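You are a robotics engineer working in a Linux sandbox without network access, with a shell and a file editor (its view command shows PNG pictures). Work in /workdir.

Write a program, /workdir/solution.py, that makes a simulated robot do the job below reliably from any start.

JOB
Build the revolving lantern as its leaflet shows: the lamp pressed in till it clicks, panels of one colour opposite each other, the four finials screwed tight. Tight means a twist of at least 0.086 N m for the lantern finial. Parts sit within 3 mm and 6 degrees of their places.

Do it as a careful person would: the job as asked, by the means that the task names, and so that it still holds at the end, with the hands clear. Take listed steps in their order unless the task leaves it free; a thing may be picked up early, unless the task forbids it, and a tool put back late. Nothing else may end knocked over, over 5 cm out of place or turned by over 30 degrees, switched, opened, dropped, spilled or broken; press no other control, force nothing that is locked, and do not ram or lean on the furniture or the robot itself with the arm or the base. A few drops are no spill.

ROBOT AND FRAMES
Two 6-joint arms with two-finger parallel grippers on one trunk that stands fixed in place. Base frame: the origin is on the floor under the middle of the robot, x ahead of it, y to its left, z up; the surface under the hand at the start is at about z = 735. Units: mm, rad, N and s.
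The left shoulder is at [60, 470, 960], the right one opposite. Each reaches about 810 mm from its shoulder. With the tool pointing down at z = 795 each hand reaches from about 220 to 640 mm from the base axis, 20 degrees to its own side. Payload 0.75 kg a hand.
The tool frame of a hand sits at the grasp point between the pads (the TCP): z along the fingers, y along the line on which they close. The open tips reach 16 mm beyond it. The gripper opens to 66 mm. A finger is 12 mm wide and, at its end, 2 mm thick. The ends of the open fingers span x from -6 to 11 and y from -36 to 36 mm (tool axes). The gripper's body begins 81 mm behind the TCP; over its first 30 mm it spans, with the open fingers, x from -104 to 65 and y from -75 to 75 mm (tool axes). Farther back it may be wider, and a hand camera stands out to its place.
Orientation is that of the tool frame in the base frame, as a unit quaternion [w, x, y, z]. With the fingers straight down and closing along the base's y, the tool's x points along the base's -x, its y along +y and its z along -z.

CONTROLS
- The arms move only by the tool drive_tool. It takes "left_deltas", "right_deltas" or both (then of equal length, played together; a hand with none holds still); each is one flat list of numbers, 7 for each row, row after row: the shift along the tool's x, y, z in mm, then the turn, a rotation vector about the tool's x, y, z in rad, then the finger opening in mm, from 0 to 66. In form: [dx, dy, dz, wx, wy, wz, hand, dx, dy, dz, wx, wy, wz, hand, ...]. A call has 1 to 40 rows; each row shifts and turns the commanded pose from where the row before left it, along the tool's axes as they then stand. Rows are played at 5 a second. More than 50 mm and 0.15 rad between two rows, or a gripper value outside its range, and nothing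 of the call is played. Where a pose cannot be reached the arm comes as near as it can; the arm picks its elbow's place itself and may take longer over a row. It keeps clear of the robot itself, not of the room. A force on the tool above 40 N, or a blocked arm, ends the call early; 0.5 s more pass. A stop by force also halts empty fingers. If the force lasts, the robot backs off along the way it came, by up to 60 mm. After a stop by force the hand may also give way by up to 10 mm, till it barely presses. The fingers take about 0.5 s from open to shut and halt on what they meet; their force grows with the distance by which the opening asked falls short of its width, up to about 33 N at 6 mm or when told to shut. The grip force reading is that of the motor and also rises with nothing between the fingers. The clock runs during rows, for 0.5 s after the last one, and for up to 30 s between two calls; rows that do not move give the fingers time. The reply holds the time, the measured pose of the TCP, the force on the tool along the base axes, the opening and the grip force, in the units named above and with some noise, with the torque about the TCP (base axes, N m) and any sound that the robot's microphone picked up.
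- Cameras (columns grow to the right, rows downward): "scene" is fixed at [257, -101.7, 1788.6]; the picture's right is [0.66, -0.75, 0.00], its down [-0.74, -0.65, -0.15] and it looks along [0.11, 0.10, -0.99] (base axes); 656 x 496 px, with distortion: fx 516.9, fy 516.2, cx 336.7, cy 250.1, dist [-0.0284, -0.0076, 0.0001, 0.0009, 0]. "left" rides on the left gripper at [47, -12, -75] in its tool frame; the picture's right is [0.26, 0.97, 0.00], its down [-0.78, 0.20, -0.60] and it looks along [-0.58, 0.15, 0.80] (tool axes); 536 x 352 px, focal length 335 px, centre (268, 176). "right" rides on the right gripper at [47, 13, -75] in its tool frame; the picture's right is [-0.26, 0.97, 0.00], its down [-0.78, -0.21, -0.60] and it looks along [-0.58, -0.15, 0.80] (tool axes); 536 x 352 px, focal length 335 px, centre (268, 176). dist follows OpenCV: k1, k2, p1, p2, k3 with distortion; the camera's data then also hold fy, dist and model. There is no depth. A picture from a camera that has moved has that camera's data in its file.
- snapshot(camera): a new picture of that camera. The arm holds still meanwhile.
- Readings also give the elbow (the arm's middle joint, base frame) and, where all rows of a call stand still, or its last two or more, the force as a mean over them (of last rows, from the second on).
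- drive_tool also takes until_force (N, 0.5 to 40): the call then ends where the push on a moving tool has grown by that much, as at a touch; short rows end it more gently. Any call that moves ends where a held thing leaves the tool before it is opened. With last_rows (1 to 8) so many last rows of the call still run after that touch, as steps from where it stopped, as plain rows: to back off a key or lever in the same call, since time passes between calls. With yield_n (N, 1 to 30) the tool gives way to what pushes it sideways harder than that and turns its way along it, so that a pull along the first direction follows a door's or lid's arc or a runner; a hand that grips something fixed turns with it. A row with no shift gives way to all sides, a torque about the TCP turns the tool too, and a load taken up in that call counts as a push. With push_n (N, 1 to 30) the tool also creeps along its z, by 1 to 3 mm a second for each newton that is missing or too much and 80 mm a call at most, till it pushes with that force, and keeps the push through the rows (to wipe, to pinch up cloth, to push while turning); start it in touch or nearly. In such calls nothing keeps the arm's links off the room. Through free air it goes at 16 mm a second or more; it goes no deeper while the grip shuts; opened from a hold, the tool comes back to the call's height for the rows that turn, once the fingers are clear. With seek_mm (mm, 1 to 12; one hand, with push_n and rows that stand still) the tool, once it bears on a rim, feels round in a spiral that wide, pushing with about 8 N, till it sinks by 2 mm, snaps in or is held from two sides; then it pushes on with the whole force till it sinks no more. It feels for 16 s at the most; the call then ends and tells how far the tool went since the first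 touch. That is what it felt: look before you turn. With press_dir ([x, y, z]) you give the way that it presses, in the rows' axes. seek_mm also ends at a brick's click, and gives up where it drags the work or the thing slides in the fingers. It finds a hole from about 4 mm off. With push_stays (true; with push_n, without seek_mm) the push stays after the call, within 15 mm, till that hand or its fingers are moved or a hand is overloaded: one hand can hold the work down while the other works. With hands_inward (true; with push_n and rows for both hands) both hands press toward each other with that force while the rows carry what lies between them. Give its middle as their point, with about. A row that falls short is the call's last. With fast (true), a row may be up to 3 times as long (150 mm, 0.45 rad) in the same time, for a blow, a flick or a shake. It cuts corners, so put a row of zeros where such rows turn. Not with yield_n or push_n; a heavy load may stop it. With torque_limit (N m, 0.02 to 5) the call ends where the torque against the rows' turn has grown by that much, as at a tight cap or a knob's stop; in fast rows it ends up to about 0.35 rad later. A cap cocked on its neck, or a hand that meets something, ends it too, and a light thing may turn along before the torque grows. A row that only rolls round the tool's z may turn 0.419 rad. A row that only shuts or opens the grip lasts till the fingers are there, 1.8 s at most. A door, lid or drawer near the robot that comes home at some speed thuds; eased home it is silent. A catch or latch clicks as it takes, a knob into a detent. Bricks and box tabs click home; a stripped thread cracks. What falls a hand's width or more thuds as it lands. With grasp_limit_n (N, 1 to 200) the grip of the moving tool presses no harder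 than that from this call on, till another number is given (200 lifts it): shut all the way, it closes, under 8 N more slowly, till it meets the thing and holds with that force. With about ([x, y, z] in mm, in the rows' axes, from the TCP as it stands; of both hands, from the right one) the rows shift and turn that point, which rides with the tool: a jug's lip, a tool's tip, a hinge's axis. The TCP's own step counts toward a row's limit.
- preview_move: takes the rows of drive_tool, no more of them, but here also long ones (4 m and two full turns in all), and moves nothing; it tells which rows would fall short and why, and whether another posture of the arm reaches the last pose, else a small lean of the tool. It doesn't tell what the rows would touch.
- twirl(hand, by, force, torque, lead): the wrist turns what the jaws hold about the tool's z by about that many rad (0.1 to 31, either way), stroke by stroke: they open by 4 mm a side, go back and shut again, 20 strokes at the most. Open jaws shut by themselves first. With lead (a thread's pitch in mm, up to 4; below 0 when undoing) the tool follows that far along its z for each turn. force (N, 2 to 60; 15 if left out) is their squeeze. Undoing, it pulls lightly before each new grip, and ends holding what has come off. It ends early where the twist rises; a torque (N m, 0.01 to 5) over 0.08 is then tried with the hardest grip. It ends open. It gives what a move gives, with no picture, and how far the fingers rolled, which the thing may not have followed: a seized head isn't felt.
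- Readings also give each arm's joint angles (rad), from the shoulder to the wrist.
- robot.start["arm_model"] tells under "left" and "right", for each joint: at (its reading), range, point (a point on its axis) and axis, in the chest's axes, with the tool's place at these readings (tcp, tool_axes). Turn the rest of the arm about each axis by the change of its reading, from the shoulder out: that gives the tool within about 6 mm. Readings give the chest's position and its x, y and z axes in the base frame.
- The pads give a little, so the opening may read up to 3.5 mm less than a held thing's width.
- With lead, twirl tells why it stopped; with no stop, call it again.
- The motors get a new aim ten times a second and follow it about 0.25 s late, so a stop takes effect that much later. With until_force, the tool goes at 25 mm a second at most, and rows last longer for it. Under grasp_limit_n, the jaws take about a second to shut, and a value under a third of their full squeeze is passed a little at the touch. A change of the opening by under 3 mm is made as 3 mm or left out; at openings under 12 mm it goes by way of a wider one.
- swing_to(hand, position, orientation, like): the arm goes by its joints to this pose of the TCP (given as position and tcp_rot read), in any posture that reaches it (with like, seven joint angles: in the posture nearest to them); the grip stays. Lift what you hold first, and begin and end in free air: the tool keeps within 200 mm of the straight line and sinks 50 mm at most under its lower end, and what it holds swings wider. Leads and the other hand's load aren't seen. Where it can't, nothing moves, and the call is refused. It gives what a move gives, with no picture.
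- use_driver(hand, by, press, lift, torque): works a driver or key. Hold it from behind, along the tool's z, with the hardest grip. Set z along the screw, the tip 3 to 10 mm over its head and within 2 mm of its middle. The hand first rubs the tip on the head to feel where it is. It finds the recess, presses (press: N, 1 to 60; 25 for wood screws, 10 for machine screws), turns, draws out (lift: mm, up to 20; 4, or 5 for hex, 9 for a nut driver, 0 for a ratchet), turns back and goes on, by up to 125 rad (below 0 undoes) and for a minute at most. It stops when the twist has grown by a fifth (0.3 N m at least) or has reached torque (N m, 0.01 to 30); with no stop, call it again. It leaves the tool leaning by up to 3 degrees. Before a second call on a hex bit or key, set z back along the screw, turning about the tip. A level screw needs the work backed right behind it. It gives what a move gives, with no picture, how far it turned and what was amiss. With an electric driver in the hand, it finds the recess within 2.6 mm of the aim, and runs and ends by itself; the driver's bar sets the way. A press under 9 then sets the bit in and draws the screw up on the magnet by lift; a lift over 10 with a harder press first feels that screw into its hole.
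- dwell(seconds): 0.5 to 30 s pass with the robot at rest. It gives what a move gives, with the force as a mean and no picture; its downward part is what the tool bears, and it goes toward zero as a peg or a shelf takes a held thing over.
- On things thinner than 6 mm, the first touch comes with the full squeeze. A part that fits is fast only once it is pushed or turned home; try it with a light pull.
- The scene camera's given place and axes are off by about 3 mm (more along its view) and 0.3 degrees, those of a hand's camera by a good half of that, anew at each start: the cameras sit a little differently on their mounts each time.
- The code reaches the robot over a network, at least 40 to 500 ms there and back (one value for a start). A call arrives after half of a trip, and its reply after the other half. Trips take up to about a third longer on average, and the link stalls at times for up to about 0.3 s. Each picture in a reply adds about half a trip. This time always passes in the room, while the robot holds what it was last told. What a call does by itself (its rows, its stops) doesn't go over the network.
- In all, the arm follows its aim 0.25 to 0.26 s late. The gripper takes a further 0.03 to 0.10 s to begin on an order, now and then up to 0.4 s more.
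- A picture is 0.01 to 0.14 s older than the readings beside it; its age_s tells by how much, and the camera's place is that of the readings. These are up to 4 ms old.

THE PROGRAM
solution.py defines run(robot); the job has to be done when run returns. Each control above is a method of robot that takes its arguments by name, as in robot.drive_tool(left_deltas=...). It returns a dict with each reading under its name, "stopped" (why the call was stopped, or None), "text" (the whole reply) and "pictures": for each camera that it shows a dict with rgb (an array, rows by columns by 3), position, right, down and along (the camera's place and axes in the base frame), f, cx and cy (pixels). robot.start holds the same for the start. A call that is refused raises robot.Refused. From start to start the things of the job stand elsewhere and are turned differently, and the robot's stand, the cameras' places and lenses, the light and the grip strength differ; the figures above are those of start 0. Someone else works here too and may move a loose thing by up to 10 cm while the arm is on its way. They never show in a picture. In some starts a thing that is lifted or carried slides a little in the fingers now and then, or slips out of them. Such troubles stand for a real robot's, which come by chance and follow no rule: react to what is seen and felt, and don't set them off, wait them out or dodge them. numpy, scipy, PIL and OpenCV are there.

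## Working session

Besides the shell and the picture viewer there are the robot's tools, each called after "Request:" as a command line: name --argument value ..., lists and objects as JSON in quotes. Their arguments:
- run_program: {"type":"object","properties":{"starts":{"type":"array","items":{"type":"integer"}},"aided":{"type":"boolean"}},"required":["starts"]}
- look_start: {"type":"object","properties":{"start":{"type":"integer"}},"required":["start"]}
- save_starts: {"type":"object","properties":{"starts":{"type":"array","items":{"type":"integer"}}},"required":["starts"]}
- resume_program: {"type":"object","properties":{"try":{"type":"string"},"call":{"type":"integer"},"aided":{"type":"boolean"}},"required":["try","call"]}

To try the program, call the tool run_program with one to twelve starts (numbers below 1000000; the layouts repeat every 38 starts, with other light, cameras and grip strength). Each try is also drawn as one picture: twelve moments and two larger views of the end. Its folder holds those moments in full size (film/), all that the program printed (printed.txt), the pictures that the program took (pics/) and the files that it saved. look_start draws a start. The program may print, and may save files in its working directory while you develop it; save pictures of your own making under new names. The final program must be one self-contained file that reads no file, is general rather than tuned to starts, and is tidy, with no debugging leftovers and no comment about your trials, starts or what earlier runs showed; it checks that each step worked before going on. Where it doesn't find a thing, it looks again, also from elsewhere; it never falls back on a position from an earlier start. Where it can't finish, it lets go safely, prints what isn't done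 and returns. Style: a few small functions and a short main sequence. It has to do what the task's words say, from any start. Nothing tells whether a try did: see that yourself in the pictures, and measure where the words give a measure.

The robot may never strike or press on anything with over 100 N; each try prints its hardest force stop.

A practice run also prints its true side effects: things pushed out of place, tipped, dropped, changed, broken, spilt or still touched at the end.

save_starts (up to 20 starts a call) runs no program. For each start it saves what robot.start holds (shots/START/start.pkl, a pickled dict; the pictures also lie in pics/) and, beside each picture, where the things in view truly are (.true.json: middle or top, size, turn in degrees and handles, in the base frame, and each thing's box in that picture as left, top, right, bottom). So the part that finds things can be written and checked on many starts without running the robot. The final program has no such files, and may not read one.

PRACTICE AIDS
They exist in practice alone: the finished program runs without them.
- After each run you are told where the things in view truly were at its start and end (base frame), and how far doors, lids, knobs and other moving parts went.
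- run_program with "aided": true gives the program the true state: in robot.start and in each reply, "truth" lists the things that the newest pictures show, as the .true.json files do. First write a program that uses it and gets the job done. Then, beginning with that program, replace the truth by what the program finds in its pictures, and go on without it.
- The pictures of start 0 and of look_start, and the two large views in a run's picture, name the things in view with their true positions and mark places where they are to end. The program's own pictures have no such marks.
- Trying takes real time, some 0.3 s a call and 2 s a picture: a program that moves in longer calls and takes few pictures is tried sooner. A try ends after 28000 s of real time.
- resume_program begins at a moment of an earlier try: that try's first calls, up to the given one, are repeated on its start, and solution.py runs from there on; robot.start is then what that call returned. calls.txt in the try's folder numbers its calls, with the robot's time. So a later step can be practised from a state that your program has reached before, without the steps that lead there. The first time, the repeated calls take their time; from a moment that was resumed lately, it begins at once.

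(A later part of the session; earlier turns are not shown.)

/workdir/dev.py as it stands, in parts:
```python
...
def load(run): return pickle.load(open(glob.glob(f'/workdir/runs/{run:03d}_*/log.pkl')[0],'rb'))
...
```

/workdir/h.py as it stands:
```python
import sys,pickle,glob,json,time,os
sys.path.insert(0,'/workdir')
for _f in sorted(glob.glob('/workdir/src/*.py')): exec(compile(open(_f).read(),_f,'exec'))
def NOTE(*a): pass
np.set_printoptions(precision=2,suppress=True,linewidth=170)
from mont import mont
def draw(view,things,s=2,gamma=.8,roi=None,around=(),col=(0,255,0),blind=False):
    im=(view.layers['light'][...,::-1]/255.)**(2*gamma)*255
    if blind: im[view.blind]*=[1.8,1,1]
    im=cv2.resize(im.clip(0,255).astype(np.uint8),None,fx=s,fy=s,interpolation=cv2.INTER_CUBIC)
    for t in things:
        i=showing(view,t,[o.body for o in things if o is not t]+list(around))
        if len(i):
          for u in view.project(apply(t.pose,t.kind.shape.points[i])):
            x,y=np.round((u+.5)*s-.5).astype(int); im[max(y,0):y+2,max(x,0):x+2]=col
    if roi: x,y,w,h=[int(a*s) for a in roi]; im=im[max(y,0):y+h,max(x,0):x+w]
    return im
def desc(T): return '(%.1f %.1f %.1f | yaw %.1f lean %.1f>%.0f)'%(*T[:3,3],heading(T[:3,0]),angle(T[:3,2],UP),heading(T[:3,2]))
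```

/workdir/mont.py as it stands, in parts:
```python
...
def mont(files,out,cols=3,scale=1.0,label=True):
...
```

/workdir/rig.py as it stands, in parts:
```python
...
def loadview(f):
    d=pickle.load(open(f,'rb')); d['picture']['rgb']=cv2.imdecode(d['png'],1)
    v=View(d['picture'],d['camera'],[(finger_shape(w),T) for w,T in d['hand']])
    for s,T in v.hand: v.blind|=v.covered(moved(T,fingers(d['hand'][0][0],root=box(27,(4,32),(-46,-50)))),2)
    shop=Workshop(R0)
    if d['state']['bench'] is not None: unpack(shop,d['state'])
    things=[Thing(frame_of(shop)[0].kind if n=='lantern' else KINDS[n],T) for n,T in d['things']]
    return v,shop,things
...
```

Request:
run_program --starts '[9,10,11,12,13,14,15,16,17,18,19,20]'

```text
start 9: the program ran to its end; ended at 1803 s after 1026 calls; force stops 0; side effects: none; picture: runs/031_start9/film.png
truly, at the start (base frame, mm): lantern base middle [535.0, -106.0, 759.0], turned -93.0 degrees; lantern drum middle [334.0, -141.0, 775.0], turned 109.0 degrees; lantern post middle [383.0, 147.0, 815.0], turned -93.0 degrees; lantern post middle [380.0, 97.0, 815.0], turned -93.0 degrees; lantern post middle [378.0, 47.0, 815.0], turned -93.0 degrees; lantern post middle [375.0, -3.0, 815.0], turned -93.0 degrees; red lantern panel middle [483.0, 82.0, 795.0], turned -93.0 degrees; yellow lantern panel middle [579.0, 77.0, 795.0], turned -93.0 degrees; red lantern panel middle [531.0, 79.0, 795.0], turned -93.0 degrees; yellow lantern panel middle [626.0, 74.0, 795.0], turned -93.0 degrees; lantern roof middle [601.0, -305.0, 760.0], turned 4.0 degrees; spindle lamp middle [464.0, -268.0, 758.0], turned 41.0 degrees; lantern finial middle [564.0, -205.0, 753.0], turned 50.0 degrees; lantern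 finial middle [419.0, -4.0, 753.0], turned 33.0 degrees; lantern finial middle [329.0, -15.0, 753.0], turned 177.0 degrees; lantern finial middle [426.0, -93.0, 753.0], turned 25.0 degrees
truly, at the end (base frame, mm): lantern base middle [372.0, -209.0, 759.0], turned -94.0 degrees; lantern drum middle [371.0, -209.0, 816.0], turned 162.0 degrees; lantern post middle [425.0, -164.0, 827.0], turned 174.0 degrees; lantern post middle [326.0, -155.0, 827.0], turned -97.0 degrees; lantern post middle [318.0, -255.0, 827.0], turned -5.0 degrees; lantern post middle [418.0, -262.0, 826.0], turned 83.0 degrees; red lantern panel middle [368.0, -259.0, 826.0], turned 176.0 degrees; yellow lantern panel middle [322.0, -205.0, 826.0], turned 86.0 degrees; yellow lantern panel middle [422.0, -213.0, 827.0], turned -94.0 degrees; lantern roof middle [371.0, -210.0, 896.0], turned -4.0 degrees; lantern finial middle [326.0, -155.0, 901.0], turned -172.0 degrees; lantern finial middle [418.0, -262.0, 900.0], turned -13.0 degrees; lantern finial middle [318.0, -255.0, 901.0], turned -8.0 degrees; lantern finial middle [425.0, -164.0, 900.0], turned 68.0 degrees
trouble: the finial slipped from the right hand
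for now: no way to take the finial

start 10: the program ran to its end; ended at 1599 s after 1026 calls; force stops 0; side effects: none; picture: runs/031_start10/film.png
truly, at the start (base frame, mm): lantern base middle [464.0, 7.0, 759.0], turned 9.0 degrees; lantern drum middle [371.0, -179.0, 775.0], turned -58.0 degrees; lantern post middle [336.0, 242.0, 815.0], turned -91.0 degrees; lantern post middle [335.0, 192.0, 815.0], turned -91.0 degrees; lantern post middle [334.0, 142.0, 815.0], turned -91.0 degrees; lantern post middle [333.0, 92.0, 815.0], turned -91.0 degrees; red lantern panel middle [438.0, 180.0, 795.0], turned -91.0 degrees; yellow lantern panel middle [534.0, 178.0, 795.0], turned -91.0 degrees; red lantern panel middle [486.0, 179.0, 795.0], turned -91.0 degrees; yellow lantern panel middle [582.0, 177.0, 795.0], turned -91.0 degrees; lantern roof middle [560.0, -220.0, 760.0], turned 174.0 degrees; spindle lamp middle [485.0, 278.0, 750.0], turned 77.0 degrees; lantern finial middle [255.0, -137.0, 753.0], turned -118.0 degrees; lantern finial middle [297.0, -318.0, 744.0], turned -125.0 degrees; lantern finial middle [264.0, -93.0, 753.0], turned 172.0 degrees; lantern finial middle [310.0, -266.0, 753.0], turned 139.0 degrees
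truly, at the end (base frame, mm): lantern base middle [340.0, -195.0, 759.0], turned -7.0 degrees; lantern drum middle [340.0, -196.0, 816.0], turned -40.0 degrees; lantern post middle [284.0, -239.0, 826.0], turned -9.0 degrees; lantern post middle [384.0, -251.0, 826.0], turned 80.0 degrees; red lantern panel middle [334.0, -245.0, 826.0], turned 173.0 degrees; yellow lantern panel middle [390.0, -202.0, 826.0], turned -96.0 degrees; lantern roof middle [341.0, -195.0, 896.0], turned 173.0 degrees; lantern finial middle [297.0, -140.0, 900.0], turned -64.0 degrees; lantern finial middle [395.0, -152.0, 900.0], turned 9.0 degrees; lantern finial middle [384.0, -252.0, 900.0], turned -69.0 degrees; lantern finial middle [285.0, -239.0, 900.0], turned -68.0 degrees
trouble: the finial doesn't show between the fingers

start 11: the program ran to its end; ended at 1650 s after 1016 calls; force stops 0; side effects: none; picture: runs/031_start11/film.png
truly, at the start (base frame, mm): lantern base middle [537.0, -37.0, 759.0], turned -25.0 degrees; lantern drum middle [351.0, -36.0, 775.0], turned 7.0 degrees; lantern post middle [396.0, 227.0, 815.0], turned -93.0 degrees; lantern post middle [394.0, 177.0, 815.0], turned -93.0 degrees; lantern post middle [391.0, 127.0, 815.0], turned -93.0 degrees; lantern post middle [388.0, 77.0, 815.0], turned -93.0 degrees; red lantern panel middle [496.0, 161.0, 795.0], turned -93.0 degrees; yellow lantern panel middle [592.0, 156.0, 795.0], turned -93.0 degrees; red lantern panel middle [544.0, 158.0, 795.0], turned -93.0 degrees; yellow lantern panel middle [640.0, 153.0, 795.0], turned -93.0 degrees; lantern roof middle [591.0, -280.0, 760.0], turned 64.0 degrees; spindle lamp middle [543.0, 84.0, 758.0], turned 152.0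 degrees; lantern finial middle [311.0, -287.0, 753.0], turned 112.0 degrees; lantern finial middle [504.0, -161.0, 753.0], turned 17.0 degrees; lantern finial middle [434.0, 70.0, 753.0], turned 99.0 degrees; lantern finial middle [472.0, -233.0, 753.0], turned 83.0 degrees
truly, at the end (base frame, mm): lantern base middle [375.0, -204.0, 759.0], turned -4.0 degrees; lantern drum middle [375.0, -204.0, 816.0], turned -12.0 degrees; lantern post middle [429.0, -158.0, 826.0], turned 174.0 degrees; lantern post middle [422.0, -258.0, 826.0], turned 83.0 degrees; red lantern panel middle [372.0, -254.0, 826.0], turned 176.0 degrees; red lantern panel middle [379.0, -155.0, 826.0], turned 176.0 degrees; yellow lantern panel middle [425.0, -208.0, 826.0], turned -93.0 degrees; lantern roof middle [375.0, -205.0, 896.0], turned 86.0 degrees; lantern finial middle [429.0, -158.0, 900.0], turned -26.0 degrees; lantern finial middle [329.0, -151.0, 900.0], turned -73.0 degrees; lantern finial middle [422.0, -258.0, 900.0], turned 64.0 degrees; lantern finial middle [322.0, -251.0, 900.0], turned -79.0 degrees
trouble: the fingers missed the lamp

start 12: the program ran to its end; ended at 627 s after 312 calls; force stops 0; side effects: none; picture: runs/031_start12/film.png
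truly, at the start (base frame, mm): lantern base middle [533.0, -55.0, 759.0], turned 21.0 degrees; lantern drum middle [409.0, -108.0, 775.0], turned -179.0 degrees; lantern post middle [365.0, 206.0, 815.0], turned -88.0 degrees; lantern post middle [366.0, 156.0, 815.0], turned -88.0 degrees; lantern post middle [368.0, 106.0, 815.0], turned -88.0 degrees; lantern post middle [369.0, 56.0, 815.0], turned -88.0 degrees; red lantern panel middle [470.0, 149.0, 795.0], turned -88.0 degrees; yellow lantern panel middle [566.0, 152.0, 795.0], turned -88.0 degrees; red lantern panel middle [518.0, 150.0, 795.0], turned -88.0 degrees; yellow lantern panel middle [614.0, 153.0, 795.0], turned -88.0 degrees; lantern roof middle [606.0, -250.0, 760.0], turned 8.0 degrees; spindle lamp middle [347.0, 286.0, 749.0], turned -9.0 degrees; lantern finial middle [309.0, -181.0, 753.0], turned -174.0 degrees; lantern finial middle [338.0, -301.0, 753.0], turned -65.0 degrees; lantern finial middle [500.0, -267.0, 753.0], turned 131.0 degrees; lantern finial middle [459.0, -364.0, 744.0], turned -60.0 degrees
truly, at the end (base frame, mm): lantern base middle [387.0, -215.0, 759.0], turned 2.0 degrees; lantern drum middle [397.0, -612.0, 766.0], turned -180.0 degrees; lantern post middle [365.0, 206.0, 815.0], turned -88.0 degrees; lantern post middle [366.0, 156.0, 815.0], turned -88.0 degrees; lantern post middle [368.0, 106.0, 815.0], turned -88.0 degrees; lantern post middle [370.0, 56.0, 815.0], turned -88.0 degrees; red lantern panel middle [470.0, 149.0, 795.0], turned -88.0 degrees; yellow lantern panel middle [566.0, 152.0, 795.0], turned -88.0 degrees; red lantern panel middle [518.0, 150.0, 795.0], turned -88.0 degrees; yellow lantern panel middle [614.0, 153.0, 795.0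], turned -88.0 degrees; lantern roof middle [606.0, -250.0, 760.0], turned 8.0 degrees; spindle lamp middle [416.0, -407.0, 783.0], turned -167.0 degrees; lantern finial middle [419.0, -533.0, 747.0], turned -123.0 degrees; lantern finial middle [417.0, -482.0, 747.0], turned -135.0 degrees; lantern finial middle [466.0, -431.0, 747.0], turned -64.0 degrees; lantern finial middle [466.0, -481.0, 747.0], turned 63.0 degrees
trouble: a panel's colour doesn't show
trouble: a panel's colour doesn't show
trouble: a panel's colour doesn't show
trouble: a panel's colour doesn't show
trouble: a panel's colour doesn't show

start 13: the program ran to its end; ended at 6 s after 3 calls; force stops 0; side effects: none; picture: runs/031_start13/film.png
truly, at the start (base frame, mm): lantern base middle [571.0, 26.0, 759.0], turned -176.0 degrees; lantern drum middle [475.0, -238.0, 775.0], turned -175.0 degrees; lantern post middle [444.0, 277.0, 815.0], turned -94.0 degrees; lantern post middle [440.0, 228.0, 815.0], turned -94.0 degrees; lantern post middle [437.0, 178.0, 815.0], turned -94.0 degrees; lantern post middle [433.0, 128.0, 815.0], turned -94.0 degrees; red lantern panel middle [543.0, 210.0, 795.0], turned -94.0 degrees; yellow lantern panel middle [638.0, 203.0, 795.0], turned -94.0 degrees; red lantern panel middle [590.0, 207.0, 795.0], turned -94.0 degrees; yellow lantern panel middle [686.0, 200.0, 795.0], turned -94.0 degrees; lantern roof middle [628.0, -199.0, 760.0], turned -58.0 degrees; spindle lamp middle [378.0, 65.0, 758.0], turned 134.0 degrees; lantern finial middle [499.0, -70.0, 753.0], turned 96.0 degrees; lantern finial middle [468.0, 149.0, 753.0], turned -80.0 degrees; lantern finial middle [366.0, -14.0, 753.0], turned 40.0 degrees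; lantern finial middle [425.0, -123.0, 753.0], turned 64.0 degrees
truly, at the end (base frame, mm): lantern base middle [571.0, 26.0, 759.0], turned -176.0 degrees; lantern drum middle [475.0, -238.0, 775.0], turned -175.0 degrees; lantern post middle [444.0, 277.0, 815.0], turned -94.0 degrees; lantern post middle [440.0, 228.0, 815.0], turned -94.0 degrees; lantern post middle [437.0, 178.0, 815.0], turned -94.0 degrees; lantern post middle [433.0, 128.0, 815.0], turned -94.0 degrees; red lantern panel middle [543.0, 210.0, 795.0], turned -94.0 degrees; yellow lantern panel middle [638.0, 203.0, 795.0], turned -94.0 degrees; red lantern panel middle [590.0, 207.0, 795.0], turned -94.0 degrees; yellow lantern panel middle [686.0, 200.0, 795.0], turned -94.0 degrees; lantern roof middle [628.0, -199.0, 760.0], turned -58.0 degrees; spindle lamp middle [378.0, 65.0, 758.0], turned 134.0 degrees; lantern finial middle [499.0, -70.0, 753.0], turned 96.0 degrees; lantern finial middle [468.0, 149.0, 753.0], turned -80.0 degrees; lantern finial middle [366.0, -14.0, 753.0], turned 40.0 degrees; lantern finial middle [425.0, -123.0, 753.0], turned 64.0 degrees

start 14: the program ran to its end; ended at 1744 s after 946 calls; force stops 0; side effects: none; picture: runs/031_start14/film.png
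truly, at the start (base frame, mm): lantern base middle [468.0, -13.0, 759.0], turned 145.0 degrees; lantern drum middle [304.0, -111.0, 775.0], turned -104.0 degrees; lantern post middle [313.0, 212.0, 815.0], turned -89.0 degrees; lantern post middle [313.0, 162.0, 815.0], turned -89.0 degrees; lantern post middle [314.0, 112.0, 815.0], turned -89.0 degrees; lantern post middle [315.0, 62.0, 815.0], turned -89.0 degrees; red lantern panel middle [417.0, 154.0, 795.0], turned -89.0 degrees; yellow lantern panel middle [513.0, 155.0, 795.0], turned -89.0 degrees; red lantern panel middle [465.0, 155.0, 795.0], turned -89.0 degrees; yellow lantern panel middle [561.0, 156.0, 795.0], turned -89.0 degrees; lantern roof middle [515.0, -215.0, 760.0], turned -89.0 degrees; spindle lamp middle [408.0, -223.0, 758.0], turned 21.0 degrees; lantern finial middle [331.0, -276.0, 753.0], turned 64.0 degrees; lantern finial middle [449.0, -337.0, 744.0], turned -84.0 degrees; lantern finial middle [328.0, 0.0, 753.0], turned -64.0 degrees; lantern finial middle [512.0, -345.0, 744.0], turned 146.0 degrees
truly, at the end (base frame, mm): lantern base middle [342.0, -212.0, 759.0], turned 180.0 degrees; lantern drum middle [341.0, -212.0, 816.0], turned -42.0 degrees; lantern post middle [392.0, -162.0, 826.0], turned 178.0 degrees; lantern post middle [292.0, -262.0, 826.0], turned -1.0 degrees; lantern post middle [392.0, -262.0, 826.0], turned 86.0 degrees; red lantern panel middle [342.0, -262.0, 826.0], turned -179.0 degrees; yellow lantern panel middle [292.0, -212.0, 826.0], turned 90.0 degrees; red lantern panel middle [341.0, -162.0, 826.0], turned -180.0 degrees; yellow lantern panel middle [391.0, -212.0, 826.0], turned -90.0 degrees; lantern roof middle [342.0, -213.0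, 896.0], turned -90.0 degrees; lantern finial middle [392.0, -162.0, 900.0], turned 17.0 degrees; lantern finial middle [292.0, -262.0, 900.0], turned -144.0 degrees; lantern finial middle [392.0, -262.0, 900.0], turned -72.0 degrees; lantern finial middle [292.0, -162.0, 900.0], turned -139.0 degrees

start 15: the program ran to its end; ended at 1014 s after 628 calls; force stops 0; side effects: lantern panel1 is still touched; picture: runs/031_start15/film.png
truly, at the start (base frame, mm): lantern base middle [540.0, -41.0, 759.0], turned -93.0 degrees; lantern drum middle [364.0, -293.0, 775.0], turned 0.0 degrees; lantern post middle [386.0, 211.0, 815.0], turned -93.0 degrees; lantern post middle [384.0, 161.0, 815.0], turned -93.0 degrees; lantern post middle [382.0, 111.0, 815.0], turned -93.0 degrees; lantern post middle [380.0, 61.0, 815.0], turned -93.0 degrees; red lantern panel middle [487.0, 147.0, 795.0], turned -93.0 degrees; yellow lantern panel middle [583.0, 142.0, 795.0], turned -93.0 degrees; red lantern panel middle [535.0, 144.0, 795.0], turned -93.0 degrees; yellow lantern panel middle [631.0, 140.0, 795.0], turned -93.0 degrees; lantern roof middle [499.0, -329.0, 759.0], turned 111.0 degrees; spindle lamp middle [428.0, 7.0, 758.0], turned 39.0 degrees; lantern finial middle [529.0, 54.0, 753.0], turned -114.0 degrees; lantern finial middle [328.0, -223.0, 753.0], turned -120.0 degrees; lantern finial middle [430.0, -79.0, 753.0], turned -18.0 degrees; lantern finial middle [295.0, -318.0, 744.0], turned 173.0 degrees
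truly, at the end (base frame, mm): lantern base middle [373.0, -208.0, 759.0], turned -92.0 degrees; lantern drum middle [374.0, -209.0, 816.0], turned 37.0 degrees; lantern post middle [425.0, -161.0, 826.0], turned 178.0 degrees; lantern post middle [325.0, -156.0, 826.0], turned -93.0 degrees; lantern post middle [321.0, -257.0, 826.0], turned -3.0 degrees; lantern post middle [421.0, -261.0, 826.0], turned 88.0 degrees; red lantern panel middle [372.0, -259.0, 826.0], turned 178.0 degrees; yellow lantern panel middle [395.0, -102.0, 905.0], turned -90.0 degrees; red lantern panel middle [375.0, -159.0, 826.0], turned 178.0 degrees; yellow lantern panel middle [630.0, 140.0, 795.0], turned -93.0 degrees; lantern roof middle [403.0, -613.0, 751.0], turned 91.0 degrees; lantern finial middle [355.0, -487.0, 747.0], turned -54.0 degrees; lantern finial middle [408.0, -412.0, 747.0], turned 56.0 degrees; lantern finial middle [460.0, -414.0, 747.0], turned -3.0 degrees; lantern finial middle [520.0, -385.0, 747.0], turned 5.0 degrees; lantern work board middle [610.0, -44.0, 749.0], turned -93.0 degrees
trouble: the finial slipped from the right hand
trouble: the finial isn't where it was
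trouble: the finial isn't where it was
trouble: the finial slipped from the right hand
trouble: the fingers missed the panel
trouble: the fingers missed the panel
trouble: the fingers missed the panel
trouble: the fingers missed the panel
trouble: the fingers missed the panel

start 16: the program ran to its end; ended at 1719 s after 964 calls; force stops 4, the hardest at 46 N; side effects: none; picture: runs/031_start16/film.png
truly, at the start (base frame, mm): lantern base middle [580.0, -56.0, 759.0], turned 120.0 degrees; lantern drum middle [470.0, -229.0, 775.0], turned 117.0 degrees; lantern post middle [406.0, 153.0, 815.0], turned -88.0 degrees; lantern post middle [407.0, 103.0, 815.0], turned -88.0 degrees; lantern post middle [408.0, 53.0, 815.0], turned -88.0 degrees; lantern post middle [410.0, 3.0, 815.0], turned -88.0 degrees; red lantern panel middle [511.0, 96.0, 795.0], turned -88.0 degrees; yellow lantern panel middle [607.0, 98.0, 795.0], turned -88.0 degrees; red lantern panel middle [559.0, 97.0, 795.0], turned -88.0 degrees; yellow lantern panel middle [655.0, 100.0, 795.0], turned -88.0 degrees; lantern roof middle [624.0, -323.0, 760.0], turned 94.0 degrees; spindle lamp middle [373.0, 235.0, 749.0], turned -114.0 degrees; lantern finial middle [542.0, -376.0, 744.0], turned -142.0 degrees; lantern finial middle [442.0, -77.0, 753.0], turned 173.0 degrees; lantern finial middle [389.0, -228.0, 753.0], turned 5.0 degrees; lantern finial middle [410.0, -267.0, 753.0], turned -42.0 degrees
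truly, at the end (base frame, mm): lantern base middle [402.0, -274.0, 759.0], turned 97.0 degrees; lantern drum middle [401.0, -273.0, 816.0], turned 172.0 degrees; lantern post middle [445.0, -218.0, 826.0], turned -175.0 degrees; lantern post middle [346.0, -230.0, 826.0], turned -85.0 degrees; lantern post middle [458.0, -317.0, 826.0], turned 94.0 degrees; red lantern panel middle [409.0, -324.0, 826.0], turned -172.0 degrees; red lantern panel middle [396.0, -224.0, 826.0], turned -172.0 degrees; yellow lantern panel middle [451.0, -267.0, 826.0], turned -82.0 degrees; lantern roof middle [403.0, -274.0, 896.0], turned 98.0 degrees; lantern finial middle [346.0, -230.0, 900.0], turned 0.0 degrees; lantern finial middle [458.0, -317.0, 900.0], turned -121.0 degrees; lantern finial middle [360.0, -330.0, 900.0], turned -25.0 degrees; lantern finial middle [445.0, -218.0, 900.0], turned -52.0 degrees
trouble: the left arm was stopped: stopped in row 4 (left hand): the force on the tool passed its limit at 40 N (the readings are from after the stop); the commanded pose is now the measured one
trouble: the right arm was stopped: stopped in row 1 (right hand): the force on the tool passed its limit at 40 N (the readings are from after the stop); the commanded pose is now the measured one
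trouble: the right arm was stopped: stopped in row 1 (right hand): the force on the tool passed its limit at 40 N (the readings are from after the stop); the commanded pose is now the measured one

start 17: the program ran to its end; ended at 597 s after 284 calls; force stops 0; side effects: none; picture: runs/031_start17/film.png
truly, at the start (base frame, mm): lantern base middle [543.0, -25.0, 759.0], turned -89.0 degrees; lantern drum middle [432.0, 93.0, 775.0], turned -106.0 degrees; lantern post middle [372.0, 216.0, 815.0], turned -89.0 degrees; lantern post middle [373.0, 166.0, 815.0], turned -89.0 degrees; lantern post middle [375.0, 116.0, 815.0], turned -89.0 degrees; lantern post middle [376.0, 66.0, 815.0], turned -89.0 degrees; red lantern panel middle [477.0, 159.0, 795.0], turned -89.0 degrees; yellow lantern panel middle [573.0, 161.0, 795.0], turned -89.0 degrees; red lantern panel middle [525.0, 160.0, 795.0], turned -89.0 degrees; yellow lantern panel middle [621.0, 162.0, 795.0], turned -89.0 degrees; lantern roof middle [614.0, -270.0, 760.0], turned 84.0 degrees; spindle lamp middle [330.0, -7.0, 758.0], turned 162.0 degrees; lantern finial middle [370.0, -72.0, 753.0], turned 98.0 degrees; lantern finial middle [516.0, -116.0, 753.0], turned -119.0 degrees; lantern finial middle [643.0, -139.0, 753.0], turned 22.0 degrees; lantern finial middle [470.0, -129.0, 753.0], turned -61.0 degrees
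truly, at the end (base frame, mm): lantern base middle [388.0, -217.0, 759.0], turned -87.0 degrees; lantern drum middle [400.0, -606.0, 766.0], turned -106.0 degrees; lantern post middle [372.0, 216.0, 815.0], turned -89.0 degrees; lantern post middle [374.0, 166.0, 815.0], turned -89.0 degrees; lantern post middle [375.0, 116.0, 815.0], turned -89.0 degrees; lantern post middle [376.0, 66.0, 815.0], turned -89.0 degrees; red lantern panel middle [476.0, 159.0, 795.0], turned -89.0 degrees; yellow lantern panel middle [572.0, 161.0, 795.0], turned -89.0 degrees; red lantern panel middle [524.0, 160.0, 795.0], turned -89.0 degrees; yellow lantern panel middle [620.0, 162.0, 795.0], turned -89.0 degrees; lantern roof middle [614.0, -270.0, 760.0], turned 84.0 degrees; spindle lamp middle [420.0, -527.0, 783.0], turned -145.0 degrees; lantern finial middle [417.0, -430.0, 747.0], turned 5.0 degrees; lantern finial middle [416.0, -378.0, 747.0], turned -2.0 degrees; lantern finial middle [648.0, -115.0, 753.0], turned 83.0 degrees; lantern finial middle [419.0, -476.0, 747.0], turned -134.0 degrees
trouble: the drum slipped from the right hand
trouble: the drum slipped from the right hand
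trouble: the finial slipped from the right hand
trouble: the finial slipped from the right hand
for now: no way to take the finial
trouble: a panel's colour doesn't show

start 18: the program ran to its end; ended at 1596 s after 933 calls; force stops 0; side effects: none; picture: runs/031_start18/film.png
truly, at the start (base frame, mm): lantern base middle [468.0, -6.0, 759.0], turned -90.0 degrees; lantern drum middle [350.0, -86.0, 775.0], turned 25.0 degrees; lantern post middle [302.0, 239.0, 815.0], turned -90.0 degrees; lantern post middle [302.0, 189.0, 815.0], turned -90.0 degrees; lantern post middle [302.0, 139.0, 815.0], turned -90.0 degrees; lantern post middle [302.0, 89.0, 815.0], turned -90.0 degrees; red lantern panel middle [406.0, 179.0, 795.0], turned -90.0 degrees; yellow lantern panel middle [502.0, 179.0, 795.0], turned -90.0 degrees; red lantern panel middle [454.0, 179.0, 795.0], turned -90.0 degrees; yellow lantern panel middle [550.0, 179.0, 795.0], turned -90.0 degrees; lantern roof middle [490.0, -238.0, 760.0], turned 2.0 degrees; spindle lamp middle [396.0, 270.0, 758.0], turned 66.0 degrees; lantern finial middle [342.0, -314.0, 744.0], turned 79.0 degrees; lantern finial middle [267.0, -237.0, 753.0], turned 83.0 degrees; lantern finial middle [374.0, 72.0, 753.0], turned 20.0 degrees; lantern finial middle [452.0, -107.0, 753.0], turned 56.0 degrees
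truly, at the end (base frame, mm): lantern base middle [334.0, -193.0, 759.0], turned -91.0 degrees; lantern drum middle [335.0, -192.0, 816.0], turned 57.0 degrees; lantern post middle [283.0, -242.0, 826.0], turned -3.0 degrees; lantern post middle [384.0, -243.0, 826.0], turned 86.0 degrees; red lantern panel middle [334.0, -243.0, 826.0], turned -180.0 degrees; yellow lantern panel middle [284.0, -192.0, 826.0], turned 90.0 degrees; yellow lantern panel middle [384.0, -193.0, 826.0], turned -90.0 degrees; lantern roof middle [333.0, -194.0, 896.0], turned 0.0 degrees; lantern finial middle [283.0, -242.0, 900.0], turned -161.0 degrees; lantern finial middle [384.0, -144.0, 900.0], turned -68.0 degrees; lantern finial middle [384.0, -243.0, 900.0], turned 40.0 degrees; lantern finial middle [285.0, -142.0, 900.0], turned -16.0 degrees

start 19: the program ran to its end; ended at 1182 s after 645 calls; force stops 2, the hardest at 45 N; side effects: lantern panel0 is still touched; picture: runs/031_start19/film.png
truly, at the start (base frame, mm): lantern base middle [523.0, 55.0, 759.0], turned 84.0 degrees; lantern drum middle [345.0, -233.0, 775.0], turned 58.0 degrees; lantern post middle [391.0, 280.0, 815.0], turned -94.0 degrees; lantern post middle [388.0, 230.0, 815.0], turned -94.0 degrees; lantern post middle [385.0, 180.0, 815.0], turned -94.0 degrees; lantern post middle [382.0, 130.0, 815.0], turned -94.0 degrees; red lantern panel middle [491.0, 213.0, 795.0], turned -94.0 degrees; yellow lantern panel middle [587.0, 207.0, 795.0], turned -94.0 degrees; red lantern panel middle [539.0, 210.0, 795.0], turned -94.0 degrees; yellow lantern panel middle [634.0, 204.0, 795.0], turned -94.0 degrees; lantern roof middle [602.0, -139.0, 760.0], turned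 96.0 degrees; spindle lamp middle [353.0, 318.0, 758.0], turned 106.0 degrees; lantern finial middle [403.0, -260.0, 744.0], turned -120.0 degrees; lantern finial middle [486.0, -193.0, 753.0], turned 149.0 degrees; lantern finial middle [422.0, 9.0, 753.0], turned 161.0 degrees; lantern finial middle [348.0, -68.0, 753.0], turned -177.0 degrees
truly, at the end (base frame, mm): lantern base middle [341.0, -160.0, 759.0], turned 71.0 degrees; lantern drum middle [340.0, -160.0, 816.0], turned 77.0 degrees; lantern post middle [404.0, -129.0, 826.0], turned 161.0 degrees; lantern post middle [310.0, -97.0, 826.0], turned -109.0 degrees; lantern post middle [277.0, -191.0, 826.0], turned -19.0 degrees; lantern post middle [372.0, -224.0, 826.0], turned 71.0 degrees; red lantern panel middle [270.0, -559.0, 1026.0], turned 156.0 degrees; yellow lantern panel middle [585.0, 208.0, 795.0], turned -94.0 degrees; red lantern panel middle [537.0, 211.0, 795.0], turned -94.0 degrees; yellow lantern panel middle [633.0, 205.0, 795.0], turned -94.0 degrees; lantern roof middle [548.0, -474.0, 751.0], turned 90.0 degrees; lantern finial middle [417.0, -542.0, 747.0], turned -122.0 degrees; lantern finial middle [421.0, -336.0, 744.0], turned 55.0 degrees; lantern finial middle [383.0, -380.0, 747.0], turned -142.0 degrees; lantern finial middle [427.0, -395.0, 747.0], turned -37.0 degrees
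trouble: the finial slipped from the right hand
trouble: the panel sits askew in the hand
trouble: the panel sits askew in the hand
trouble: the panel sits askew in the hand
trouble: the right arm was stopped: stopped in row 5 (right hand): the force on the tool passed its limit at 45 N (the readings are from after the stop); the commanded pose is now the measured one
trouble: the right arm was stopped: stopped in row 12 (right hand): the force on the tool passed its limit at 45 N (the readings are from after the stop); the commanded pose is now the measured one

start 20: the program ran to its end; ended at 2075 s after 1023 calls; force stops 0; side effects: none; picture: runs/031_start20/film.png
truly, at the start (base frame, mm): lantern base middle [481.0, -19.0, 759.0], turned 100.0 degrees; lantern drum middle [353.0, -84.0, 775.0], turned -73.0 degrees; lantern post middle [326.0, 169.0, 815.0], turned -88.0 degrees; lantern post middle [327.0, 119.0, 815.0], turned -88.0 degrees; lantern post middle [329.0, 69.0, 815.0], turned -88.0 degrees; lantern post middle [330.0, 20.0, 815.0], turned -88.0 degrees; red lantern panel middle [431.0, 113.0, 795.0], turned -88.0 degrees; yellow lantern panel middle [527.0, 116.0, 795.0], turned -88.0 degrees; red lantern panel middle [479.0, 114.0, 795.0], turned -88.0 degrees; yellow lantern panel middle [575.0, 118.0, 795.0], turned -88.0 degrees; lantern roof middle [502.0, -237.0, 760.0], turned -30.0 degrees; spindle lamp middle [471.0, 214.0, 758.0], turned -121.0 degrees; lantern finial middle [312.0, -294.0, 753.0], turned 28.0 degrees; lantern finial middle [317.0, -16.0, 753.0], turned 62.0 degrees; lantern finial middle [272.0, -214.0, 753.0], turned 54.0 degrees; lantern finial middle [629.0, -163.0, 753.0],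 turned 105.0 degrees
truly, at the end (base frame, mm): lantern base middle [343.0, -216.0, 759.0], turned 91.0 degrees; lantern drum middle [343.0, -215.0, 816.0], turned -88.0 degrees; lantern post middle [293.0, -167.0, 826.0], turned -92.0 degrees; lantern post middle [293.0, -267.0, 826.0], turned -2.0 degrees; lantern post middle [394.0, -266.0, 826.0], turned 87.0 degrees; red lantern panel middle [343.0, -266.0, 826.0], turned -179.0 degrees; yellow lantern panel middle [293.0, -217.0, 826.0], turned 90.0 degrees; yellow lantern panel middle [393.0, -216.0, 826.0], turned -89.0 degrees; lantern roof middle [343.0, -217.0, 896.0], turned 1.0 degrees; lantern finial middle [392.0, -166.0, 900.0], turned -27.0 degrees; lantern finial middle [293.0, -167.0, 900.0], turned -35.0 degrees; lantern finial middle [293.0, -267.0, 900.0], turned 25.0 degrees; lantern finial middle [394.0, -266.0, 900.0], turned 46.0 degrees
trouble: the finial isn't where it was
trouble: the finial isn't where it was
```

```bash
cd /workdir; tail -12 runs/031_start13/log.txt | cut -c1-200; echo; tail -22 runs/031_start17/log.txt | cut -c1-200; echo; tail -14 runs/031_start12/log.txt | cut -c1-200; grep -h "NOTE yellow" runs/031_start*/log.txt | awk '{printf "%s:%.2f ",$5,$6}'
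```

```text
    ~~~~^^^^^^
  File "/workdir/src/m_main.py", line 7, in survey
    calibrate(shop)
    ~~~~~~~~~^^^^^^
  File "/workdir/src/h_survey.py", line 66, in calibrate
    for q in varied_viewpoints(shop, arm, base.heart, 6):
             ~~~~~~~~~~~~~~~~~^^^^^^^^^^^^^^^^^^^^^^^^^^
  File "/workdir/src/h_survey.py", line 27, in varied_viewpoints
    chosen = [min(options, key=lambda q: np.abs(q[3::2]).sum())]
              ~~~^^^^^^^^^^^^^^^^^^^^^^^^^^^^^^^^^^^^^^^^^^^^^^
ValueError: min() iterable argument is empty


[273 533s]   search v273 roof 0.77 0.28 0.16 0.15 (616.0 -271.4 744.0 | yaw 84.0 lean 0.0>0)
[273 533s]   fit v273 roof 0.91 (615.8 -271.5 746.1 | yaw 82.8 lean 0.3>111) d[-0.2  0.   2.1]
[273 533s] > next_move  roof[ 616. -271.  771.]
[273 533s] < next_move None cpu0
[275 538s]   search v275 drum 0.85 0.44 0.42 0.42 (397.5 -604.3 735.0 | yaw 0.0 lean 0.0>0)
[275 538s]   fit v275 drum 0.89 (397.1 -605.1 735.3 | yaw 1.5 lean 0.5>113) d[-0.5 -0.4  0.3]
[275 538s] > next_move  drum[ 397. -605.  783.]
[275 538s] < next_move None cpu0
[277 544s]   search v277 finial 0.71 0.70 0.60 0.46 (644.3 -115.3 760.3 | yaw 180.0 lean 128.0>0)
[277 544s]   fit v277 finial 0.36 (644.4 -114.9 759.2 | yaw 178.7 lean 127.9>-2) d[ 0.1  0.3 -1.1]
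[277 544s] > next_move  finial[ 652. -115.  754.]
[277 544s] ! next_move no way to take the finial
[279 579s]   search v279 racks 0.49 0.48 0.48 0.46 (380.4 63.3 744.0 | yaw 1.0 lean 0.0>0)
[279 579s]   fit v[279] racks 0.73 (379.6 67.5 745.5 | yaw 0.7 lean 0.2>156) d[-0.9  4.2  1.6]
[279 579s] NOTE yellow 169 0.0021903755 [-11.7, -7.3, 1.3]
[279 579s] NOTE yellow 169 0.001692056 [-11.7, -7.3, 1.3]
[279 579s] NOTE yellow 169 0.7213136 [-11.7, -7.3, 1.3]
[279 579s] NOTE TROUBLE a panel's colour doesn't show [-11.7, -7.3, 1.3]
[281 582s]   search v281 lantern 0.75 0.42 0.37 0.35 (389.6 -216.2 744.7 | yaw 0.0 lean 0.0>0)
[281 582s]   fit v281 lantern 0.88 (389.4 -215.7 744.7 | yaw 1.8 lean 0.1>60) d[-0.2  0.6 -0. ]
[281 582s] FAILED lay out the parts
[284 597s] LEFT

[305 607s]   search v305 roof 0.78 0.44 0.28 0.15 (611.7 -249.0 744.0 | yaw 8.0 lean 0.0>0)
[305 607s]   fit v305 roof 0.90 (611.7 -248.8 745.4 | yaw 7.4 lean 0.8>178) d[-0.4  0.2  1.4]
[305 607s] > next_move  roof[ 611. -249.  770.]
[305 607s] < next_move None cpu0
[307 609s]   search v307 racks 0.48 0.44 (375.7 56.7 743.4 | yaw 2.0 lean 0.0>0)
[307 609s]   fit v[307] racks 0.65 (374.3 58.1 743.3 | yaw 1.7 lean 0.2>-172) d[-1.4  1.4 -0.1]
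[307 609s] NOTE yellow 169 0.0 [-10.4, -5.1, -1.2]
[307 609s] NOTE yellow 169 0.0 [-10.4, -5.1, -1.2]
[307 609s] NOTE yellow 169 0.5731567 [-10.4, -5.1, -1.2]
[307 609s] NOTE TROUBLE a panel's colour doesn't show [-10.4, -5.1, -1.2]
[309 612s]   search v309 lantern 0.72 0.40 0.34 0.33 (393.1 -213.9 743.4 | yaw 0.0 lean 0.0>0)
[309 612s]   fit v309 lantern 0.90 (392.9 -213.9 743.3 | yaw 1.8 lean 0.0>150) d[-0.1  0.  -0.2]
[309 612s] FAILED lay out the parts
[312 627s] LEFT
169:0.00 169:0.00 169:0.93 169:0.96 169:0.00 169:0.00 169:0.71 92:0.84 169:0.00 169:0.00 169:0.59 169:0.00 169:0.00 169:0.57 169:0.00 169:0.00 169:0.58 169:0.00 169:0.00 169:0.59 169:0.00 169:0.00 169:0.57 169:0.00 169:0.01 169:0.95 169:0.98 169:0.00 169:0.00 169:0.80 105:0.92 169:0.00 169:0.00 169:0.83 17:1.00 169:0.00 169:0.00 169:0.72 169:0.00 169:0.00 169:0.79 169:0.92 169:0.00 169:0.00 169:0.91 78:0.94 169:0.00 169:0.00 169:0.81 35:0.96 169:0.00 169:0.00 169:0.78 68:0.93 
```

```bash
cd /workdir && head -8 runs/031_start13/log.txt | cut -c1-200; grep -h "search v3 " runs/031_start*/log.txt | cut -c1-120; python - <<'EOF'
from rig import *
ims=[]
for f in ['runs/031_start13/v/0003_racks.pkl','runs/031_start13/v/0003_sbase.pkl','runs/031_start12/v/0307_racks.pkl','runs/031_start17/v/0279_racks.pkl']:
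    v,shop,things=loadview(f); im=draw(v,things,2); ims.append(cv2.resize(im,(800,560),interpolation=cv2.INTER_AREA))
mont(ims,'v/a.png',2)
EOF
```

```text
[0 0s] === STEP 0 find the parts cpu 1
[3 6s]   search v3 racks 0.48 0.37 0.37 0.36 (429.3 119.1 744.0 | yaw -4.0 lean 0.0>0)
[3 6s]   fit v[3] racks 0.67 (428.3 120.2 744.0 | yaw -3.9 lean 0.0>93) d[-1.   1.2 -0. ]
[3 6s]   search v3 base 0.33 0.33 0.30 0.30 (577.0 -254.4 744.0 | yaw 60.0 lean 0.0>0)
[3 6s] CRASH Traceback (most recent call last):
  File "/workdir/rig.py", line 111, in drive
    ok=attempt(shop,STEPS[k][1])
  File "/workdir/src/m_main.py", line 145, in attempt
[3 6s]   search v3 racks 0.64 0.45 0.41 0.40 (328.5 88.1 744.0 | yaw -1.0 lean 0.0>0)
[3 6s]   search v3 base 0.68 0.39 0.38 0.37 (457.9 4.3 744.0 | yaw 8.0 lean 0.0>0)
[3 7s]   search v3 racks 0.61 0.38 0.37 0.33 (393.0 72.2 744.0 | yaw -3.0 lean 0.0>0)
[3 7s]   search v3 base 0.63 0.38 0.36 0.35 (541.3 -41.7 744.0 | yaw 64.0 lean 0.0>0)
[3 6s]   search v3 racks 0.67 0.45 0.45 0.44 (361.9 54.1 744.0 | yaw 2.0 lean 0.0>0)
[3 6s]   search v3 base 0.51 0.38 0.37 0.37 (523.5 -60.0 744.0 | yaw 24.0 lean 0.0>0)
[3 6s]   search v3 racks 0.48 0.37 0.37 0.36 (429.3 119.1 744.0 | yaw -4.0 lean 0.0>0)
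[3 6s]   search v3 base 0.33 0.33 0.30 0.30 (577.0 -254.4 744.0 | yaw 60.0 lean 0.0>0)
[3 7s]   search v3 racks 0.63 0.43 0.37 0.36 (311.1 65.2 744.0 | yaw 1.0 lean 0.0>0)
[3 7s]   search v3 base 0.68 0.42 0.40 0.39 (460.1 -11.7 744.0 | yaw 52.0 lean 0.0>0)
[3 7s]   search v3 racks 0.62 0.43 0.38 0.38 (384.8 60.3 744.0 | yaw -3.0 lean 0.0>0)
[3 7s]   search v3 base 0.72 0.41 0.39 0.38 (543.0 -43.2 744.0 | yaw 88.0 lean 0.0>0)
[3 6s]   search v3 racks 0.61 0.39 0.37 0.36 (405.9 -2.7 744.0 | yaw 1.0 lean 0.0>0)
[3 6s]   search v3 base 0.69 0.40 0.40 0.39 (575.1 -62.3 744.0 | yaw 28.0 lean 0.0>0)
[3 6s]   search v3 racks 0.63 0.41 0.38 0.37 (386.6 71.0 744.0 | yaw 1.0 lean 0.0>0)
[3 6s]   search v3 base 0.69 0.42 0.41 0.41 (551.5 -21.4 744.0 | yaw 0.0 lean 0.0>0)
[3 7s]   search v3 racks 0.60 0.40 0.39 0.38 (305.4 82.3 744.0 | yaw 0.0 lean 0.0>0)
[3 7s]   search v3 base 0.62 0.35 0.34 0.34 (468.5 -15.1 744.0 | yaw 0.0 lean 0.0>0)
[3 7s]   search v3 racks 0.65 0.42 0.40 0.39 (384.9 122.8 744.0 | yaw -4.0 lean 0.0>0)
[3 7s]   search v3 base 0.67 0.39 0.38 0.38 (523.7 45.6 744.0 | yaw 84.0 lean 0.0>0)
[3 7s]   search v3 racks 0.67 0.49 0.43 0.42 (330.5 22.4 744.0 | yaw 2.0 lean 0.0>0)
[3 7s]   search v3 base 0.66 0.39 0.38 0.37 (477.7 -17.7 744.0 | yaw 8.0 lean 0.0>0)
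[3 6s]   search v3 racks 0.61 0.44 0.38 0.38 (374.1 -3.1 744.0 | yaw -3.0 lean 0.0>0)
[3 6s]   search v3 base 0.70 0.39 0.38 0.37 (533.5 -108.2 744.0 | yaw 88.0 lean 0.0>0)
```

View /workdir/v/a.png

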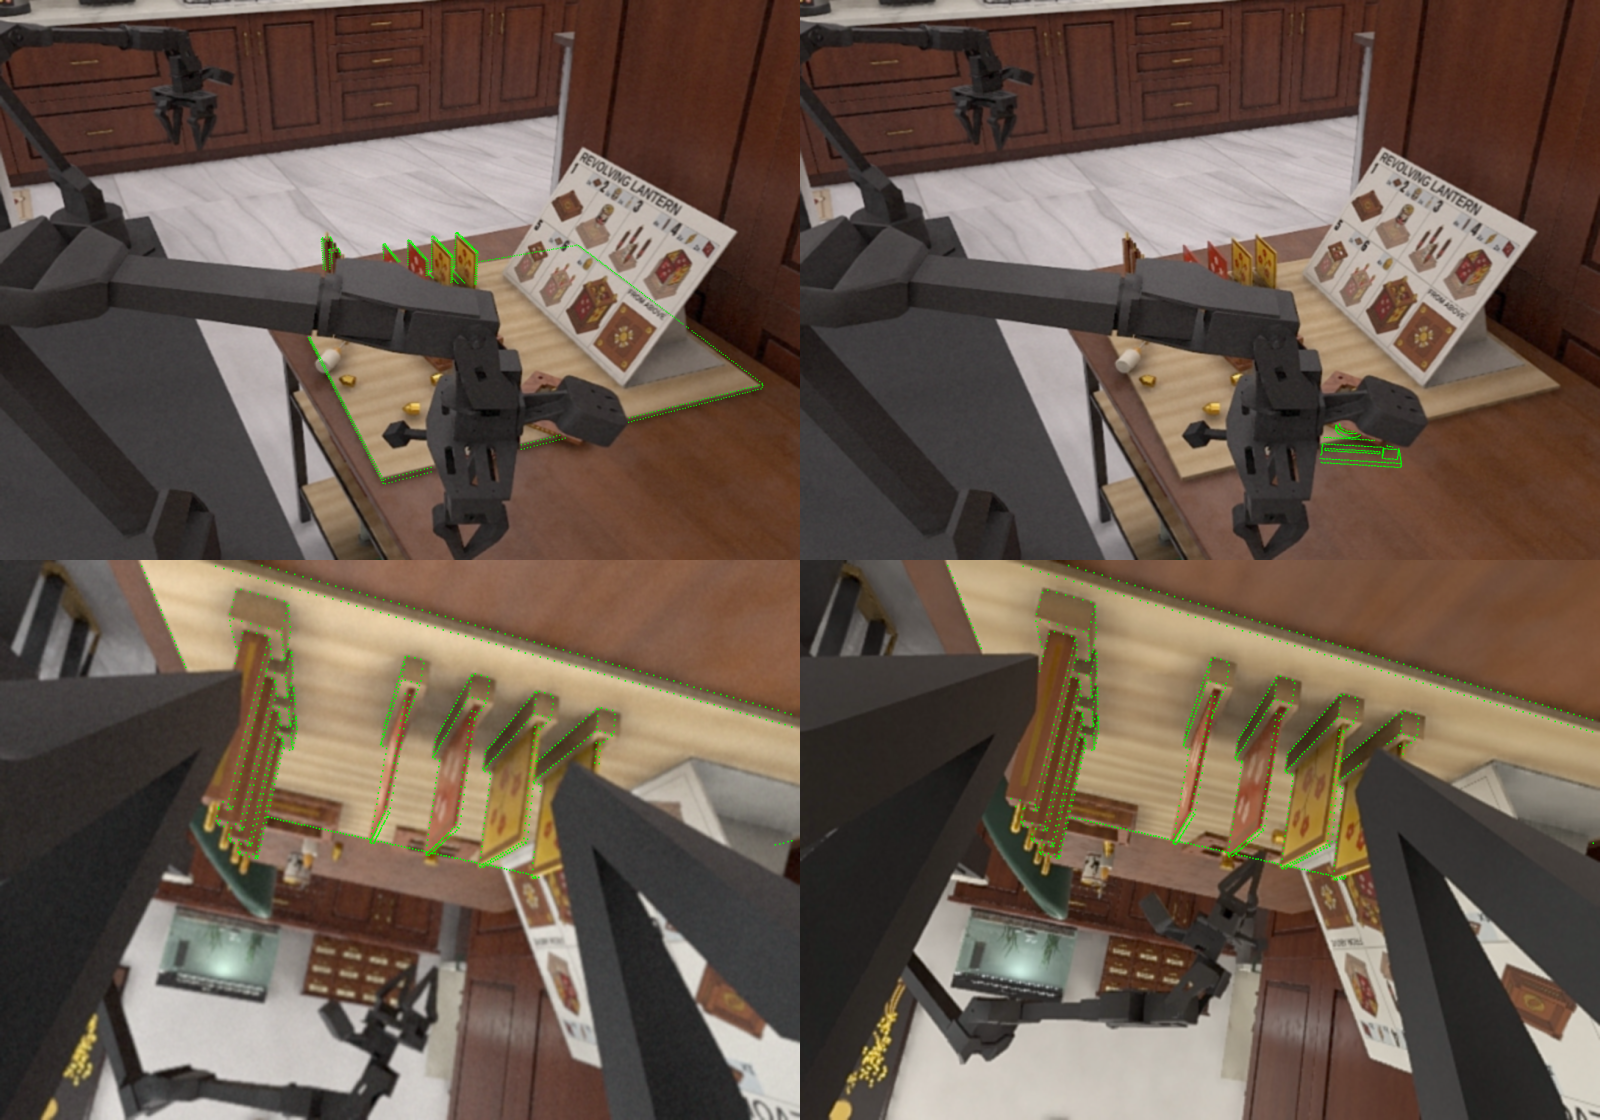

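```bash
cd /workdir && python - <<'EOF'
import pickle,numpy as np
np.set_printoptions(precision=2,suppress=True,linewidth=170)
out=[]
for s in range(40):
    st=pickle.load(open('shots/%d/start.pkl'%s,'rb')); p=st['pictures']['scene']; out.append('%d:%s'%(s,np.round(p['position']).astype(int)))
print(' '.join(out))
EOF
sed -n '/STEP 11/,$p' runs/031_start15/log.txt | grep -v "  search" | cut -c1-190 | head -34
```

```text
0:[ 257 -102 1789] 1:[  88  -89 2086] 2:[ 149 -130 1720] 3:[  50 -465 2071] 4:[ 247  -76 1748] 5:[ 282 -385 1699] 6:[ 275  582 1468] 7:[ 249   26 1789] 8:[ 111  374 2122] 9:[ 246  -37 1754] 10:[ 211 -128 1797] 11:[ 268 -273 1789] 12:[ 246 -563 1628] 13:[  41 -961 1509] 14:[ 232 -306 1725] 15:[ 297  -64 1780] 16:[ 324    0 1806] 17:[ 137  302 2061] 18:[ 214 -201 1736] 19:[ 130 -120 2070] 20:[  30 -245 2076] 21:[ 245   25 1796] 22:[ 296 -379 1759] 23:[ 312  -25 1758] 24:[ 102 -141 2089] 25:[ 200 -109 1812] 26:[ 249 -151 1754] 27:[ 252 -306 1772] 28:[  24  -85 1732] 29:[ 312  -80 1793] 30:[ 316 -309 1772] 31:[ 160 -191 1765] 32:[ 100 -193 2084] 33:[ 115   -5 2092] 34:[  91 -237 2088] 35:[ 154  -59 1818] 36:[  97  -79 2091] 37:[  50 -780 1365] 38:[   7  -56 2092] 39:[ 262 -137 1763]
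[554 896s] === STEP 11 slide in a panel cpu 86
[554 896s] > plan_passing  panel[588. 135. 795.] ..
[554 896s] < plan_passing G(left [590.4 174.4 801.1] tilt68 w3) cpu0
[554 896s] > pick  panel[588. 135. 795.] G(left [590.4 174.4 801.1] tilt68 w3)
[556 903s]   fit v556 panel 0.87 (595.1 134.8 743.8 | yaw 87.7 lean 2.9>168) d[ 4.5  0.4 -0.2]
[559 907s] < pick None cpu0
[564 921s]   fit v564 panel 0.72 (396.7 -132.7 898.3 | yaw 73.6 lean 2.0>-2) d[ 3.6 -1.9 -3.1]
[564 921s] NOTE grip panel 0.72 [-2.97 -4.78  2.08 -1.72  0.52 -1.6 ] [ 1.6 -1.8 -3.1] [-5.0, -6.1, -2.9]
[570 928s] NOTE TROUBLE the fingers missed the panel [-5.7, -5.2, -3.6]
[572 930s]   fit v572 lantern 0.38 (377.0 -221.3 744.4 | yaw -5.5 lean 0.5>175) d[-5.5  1.1  0. ]
[574 933s]   fit v574 lantern 0.43 (381.0 -208.2 744.3 | yaw 2.5 lean 0.3>-11) d[ 1.3 -2.7 -0. ]
[577 938s]   fit v577 panel 0.72 (401.8 -129.6 903.8 | yaw 73.7 lean 2.1>-8) d[ 1.6 -1.3  0.3]
[577 938s] NOTE grip panel 0.72 [ 0.46 -3.39  0.63 -2.36  0.2  -1.36] [-0.3 -0.9  0.3] [-4.9, -4.7, -2.3]
[585 947s] NOTE TROUBLE the fingers missed the panel [-6.1, -7.4, -3.3]
[587 949s]   fit v587 lantern 0.44 (380.9 -215.4 744.3 | yaw -6.9 lean 0.1>83) d[-2.7  7.  -0.1]
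[589 952s]   fit v589 lantern 0.40 (380.3 -207.8 744.3 | yaw 2.4 lean 0.1>25) d[ 0.6 -2.2 -0. ]
[592 957s]   fit v592 panel 0.71 (402.7 -131.0 900.0 | yaw 73.4 lean 1.8>-10) d[ 3.4 -1.5 -0.1]
[592 957s] NOTE grip panel 0.71 [-0.13 -5.1   0.61 -2.23  0.18 -1.02] [ 1.8 -1.1 -0.1] [0.9, 1.0, 3.0]
[598 965s] NOTE TROUBLE the fingers missed the panel [-1.7, -2.2, -3.1]
[600 966s]   fit v600 lantern 0.37 (383.2 -222.8 744.1 | yaw -12.2 lean 0.3>-163) d[-1.7  3.2 -0.2]
[602 970s]   fit v602 lantern 0.43 (378.2 -208.4 744.3 | yaw 1.5 lean 0.2>-30) d[ 0.2 -2.8 -0. ]
[605 975s]   fit v605 panel 0.71 (401.3 -128.6 889.6 | yaw 73.5 lean 2.2>-34) d[  2.3   0.5 -10.3]
[605 975s] NOTE grip panel 0.71 [-9.14 -2.54  2.78 -2.27 -0.79 -1.5 ] [  0.5   1.7 -10.2] [-0.7, -0.1, 1.7]
[611 982s] NOTE TROUBLE the fingers missed the panel [-6.7, -6.5, -3.5]
[614 985s]   fit v614 lantern 0.66 (377.0 -213.4 744.6 | yaw -3.1 lean 0.1>103) d[1.8 3.  0.2]
[618 998s]   fit v618 panel 0.71 (403.1 -131.9 898.1 | yaw 74.9 lean 3.3>-25) d[ 2.1 -2.  -0.4]
[618 998s] NOTE grip panel 0.71 [ 0.91 -3.41  1.58 -1.19 -0.6  -2.72] [-0.4 -1.  -0.3] [-5.8, -7.0, -5.5]
[625 1006s] NOTE TROUBLE the fingers missed the panel [-6.3, -6.4, -4.0]
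[627 1008s]   fit v627 lantern 0.63 (377.2 -213.7 744.8 | yaw -3.2 lean 0.1>111) d[1.4 2.1 0.2]
[627 1008s] FAILED slide in a panel
[628 1014s] LEFT
```

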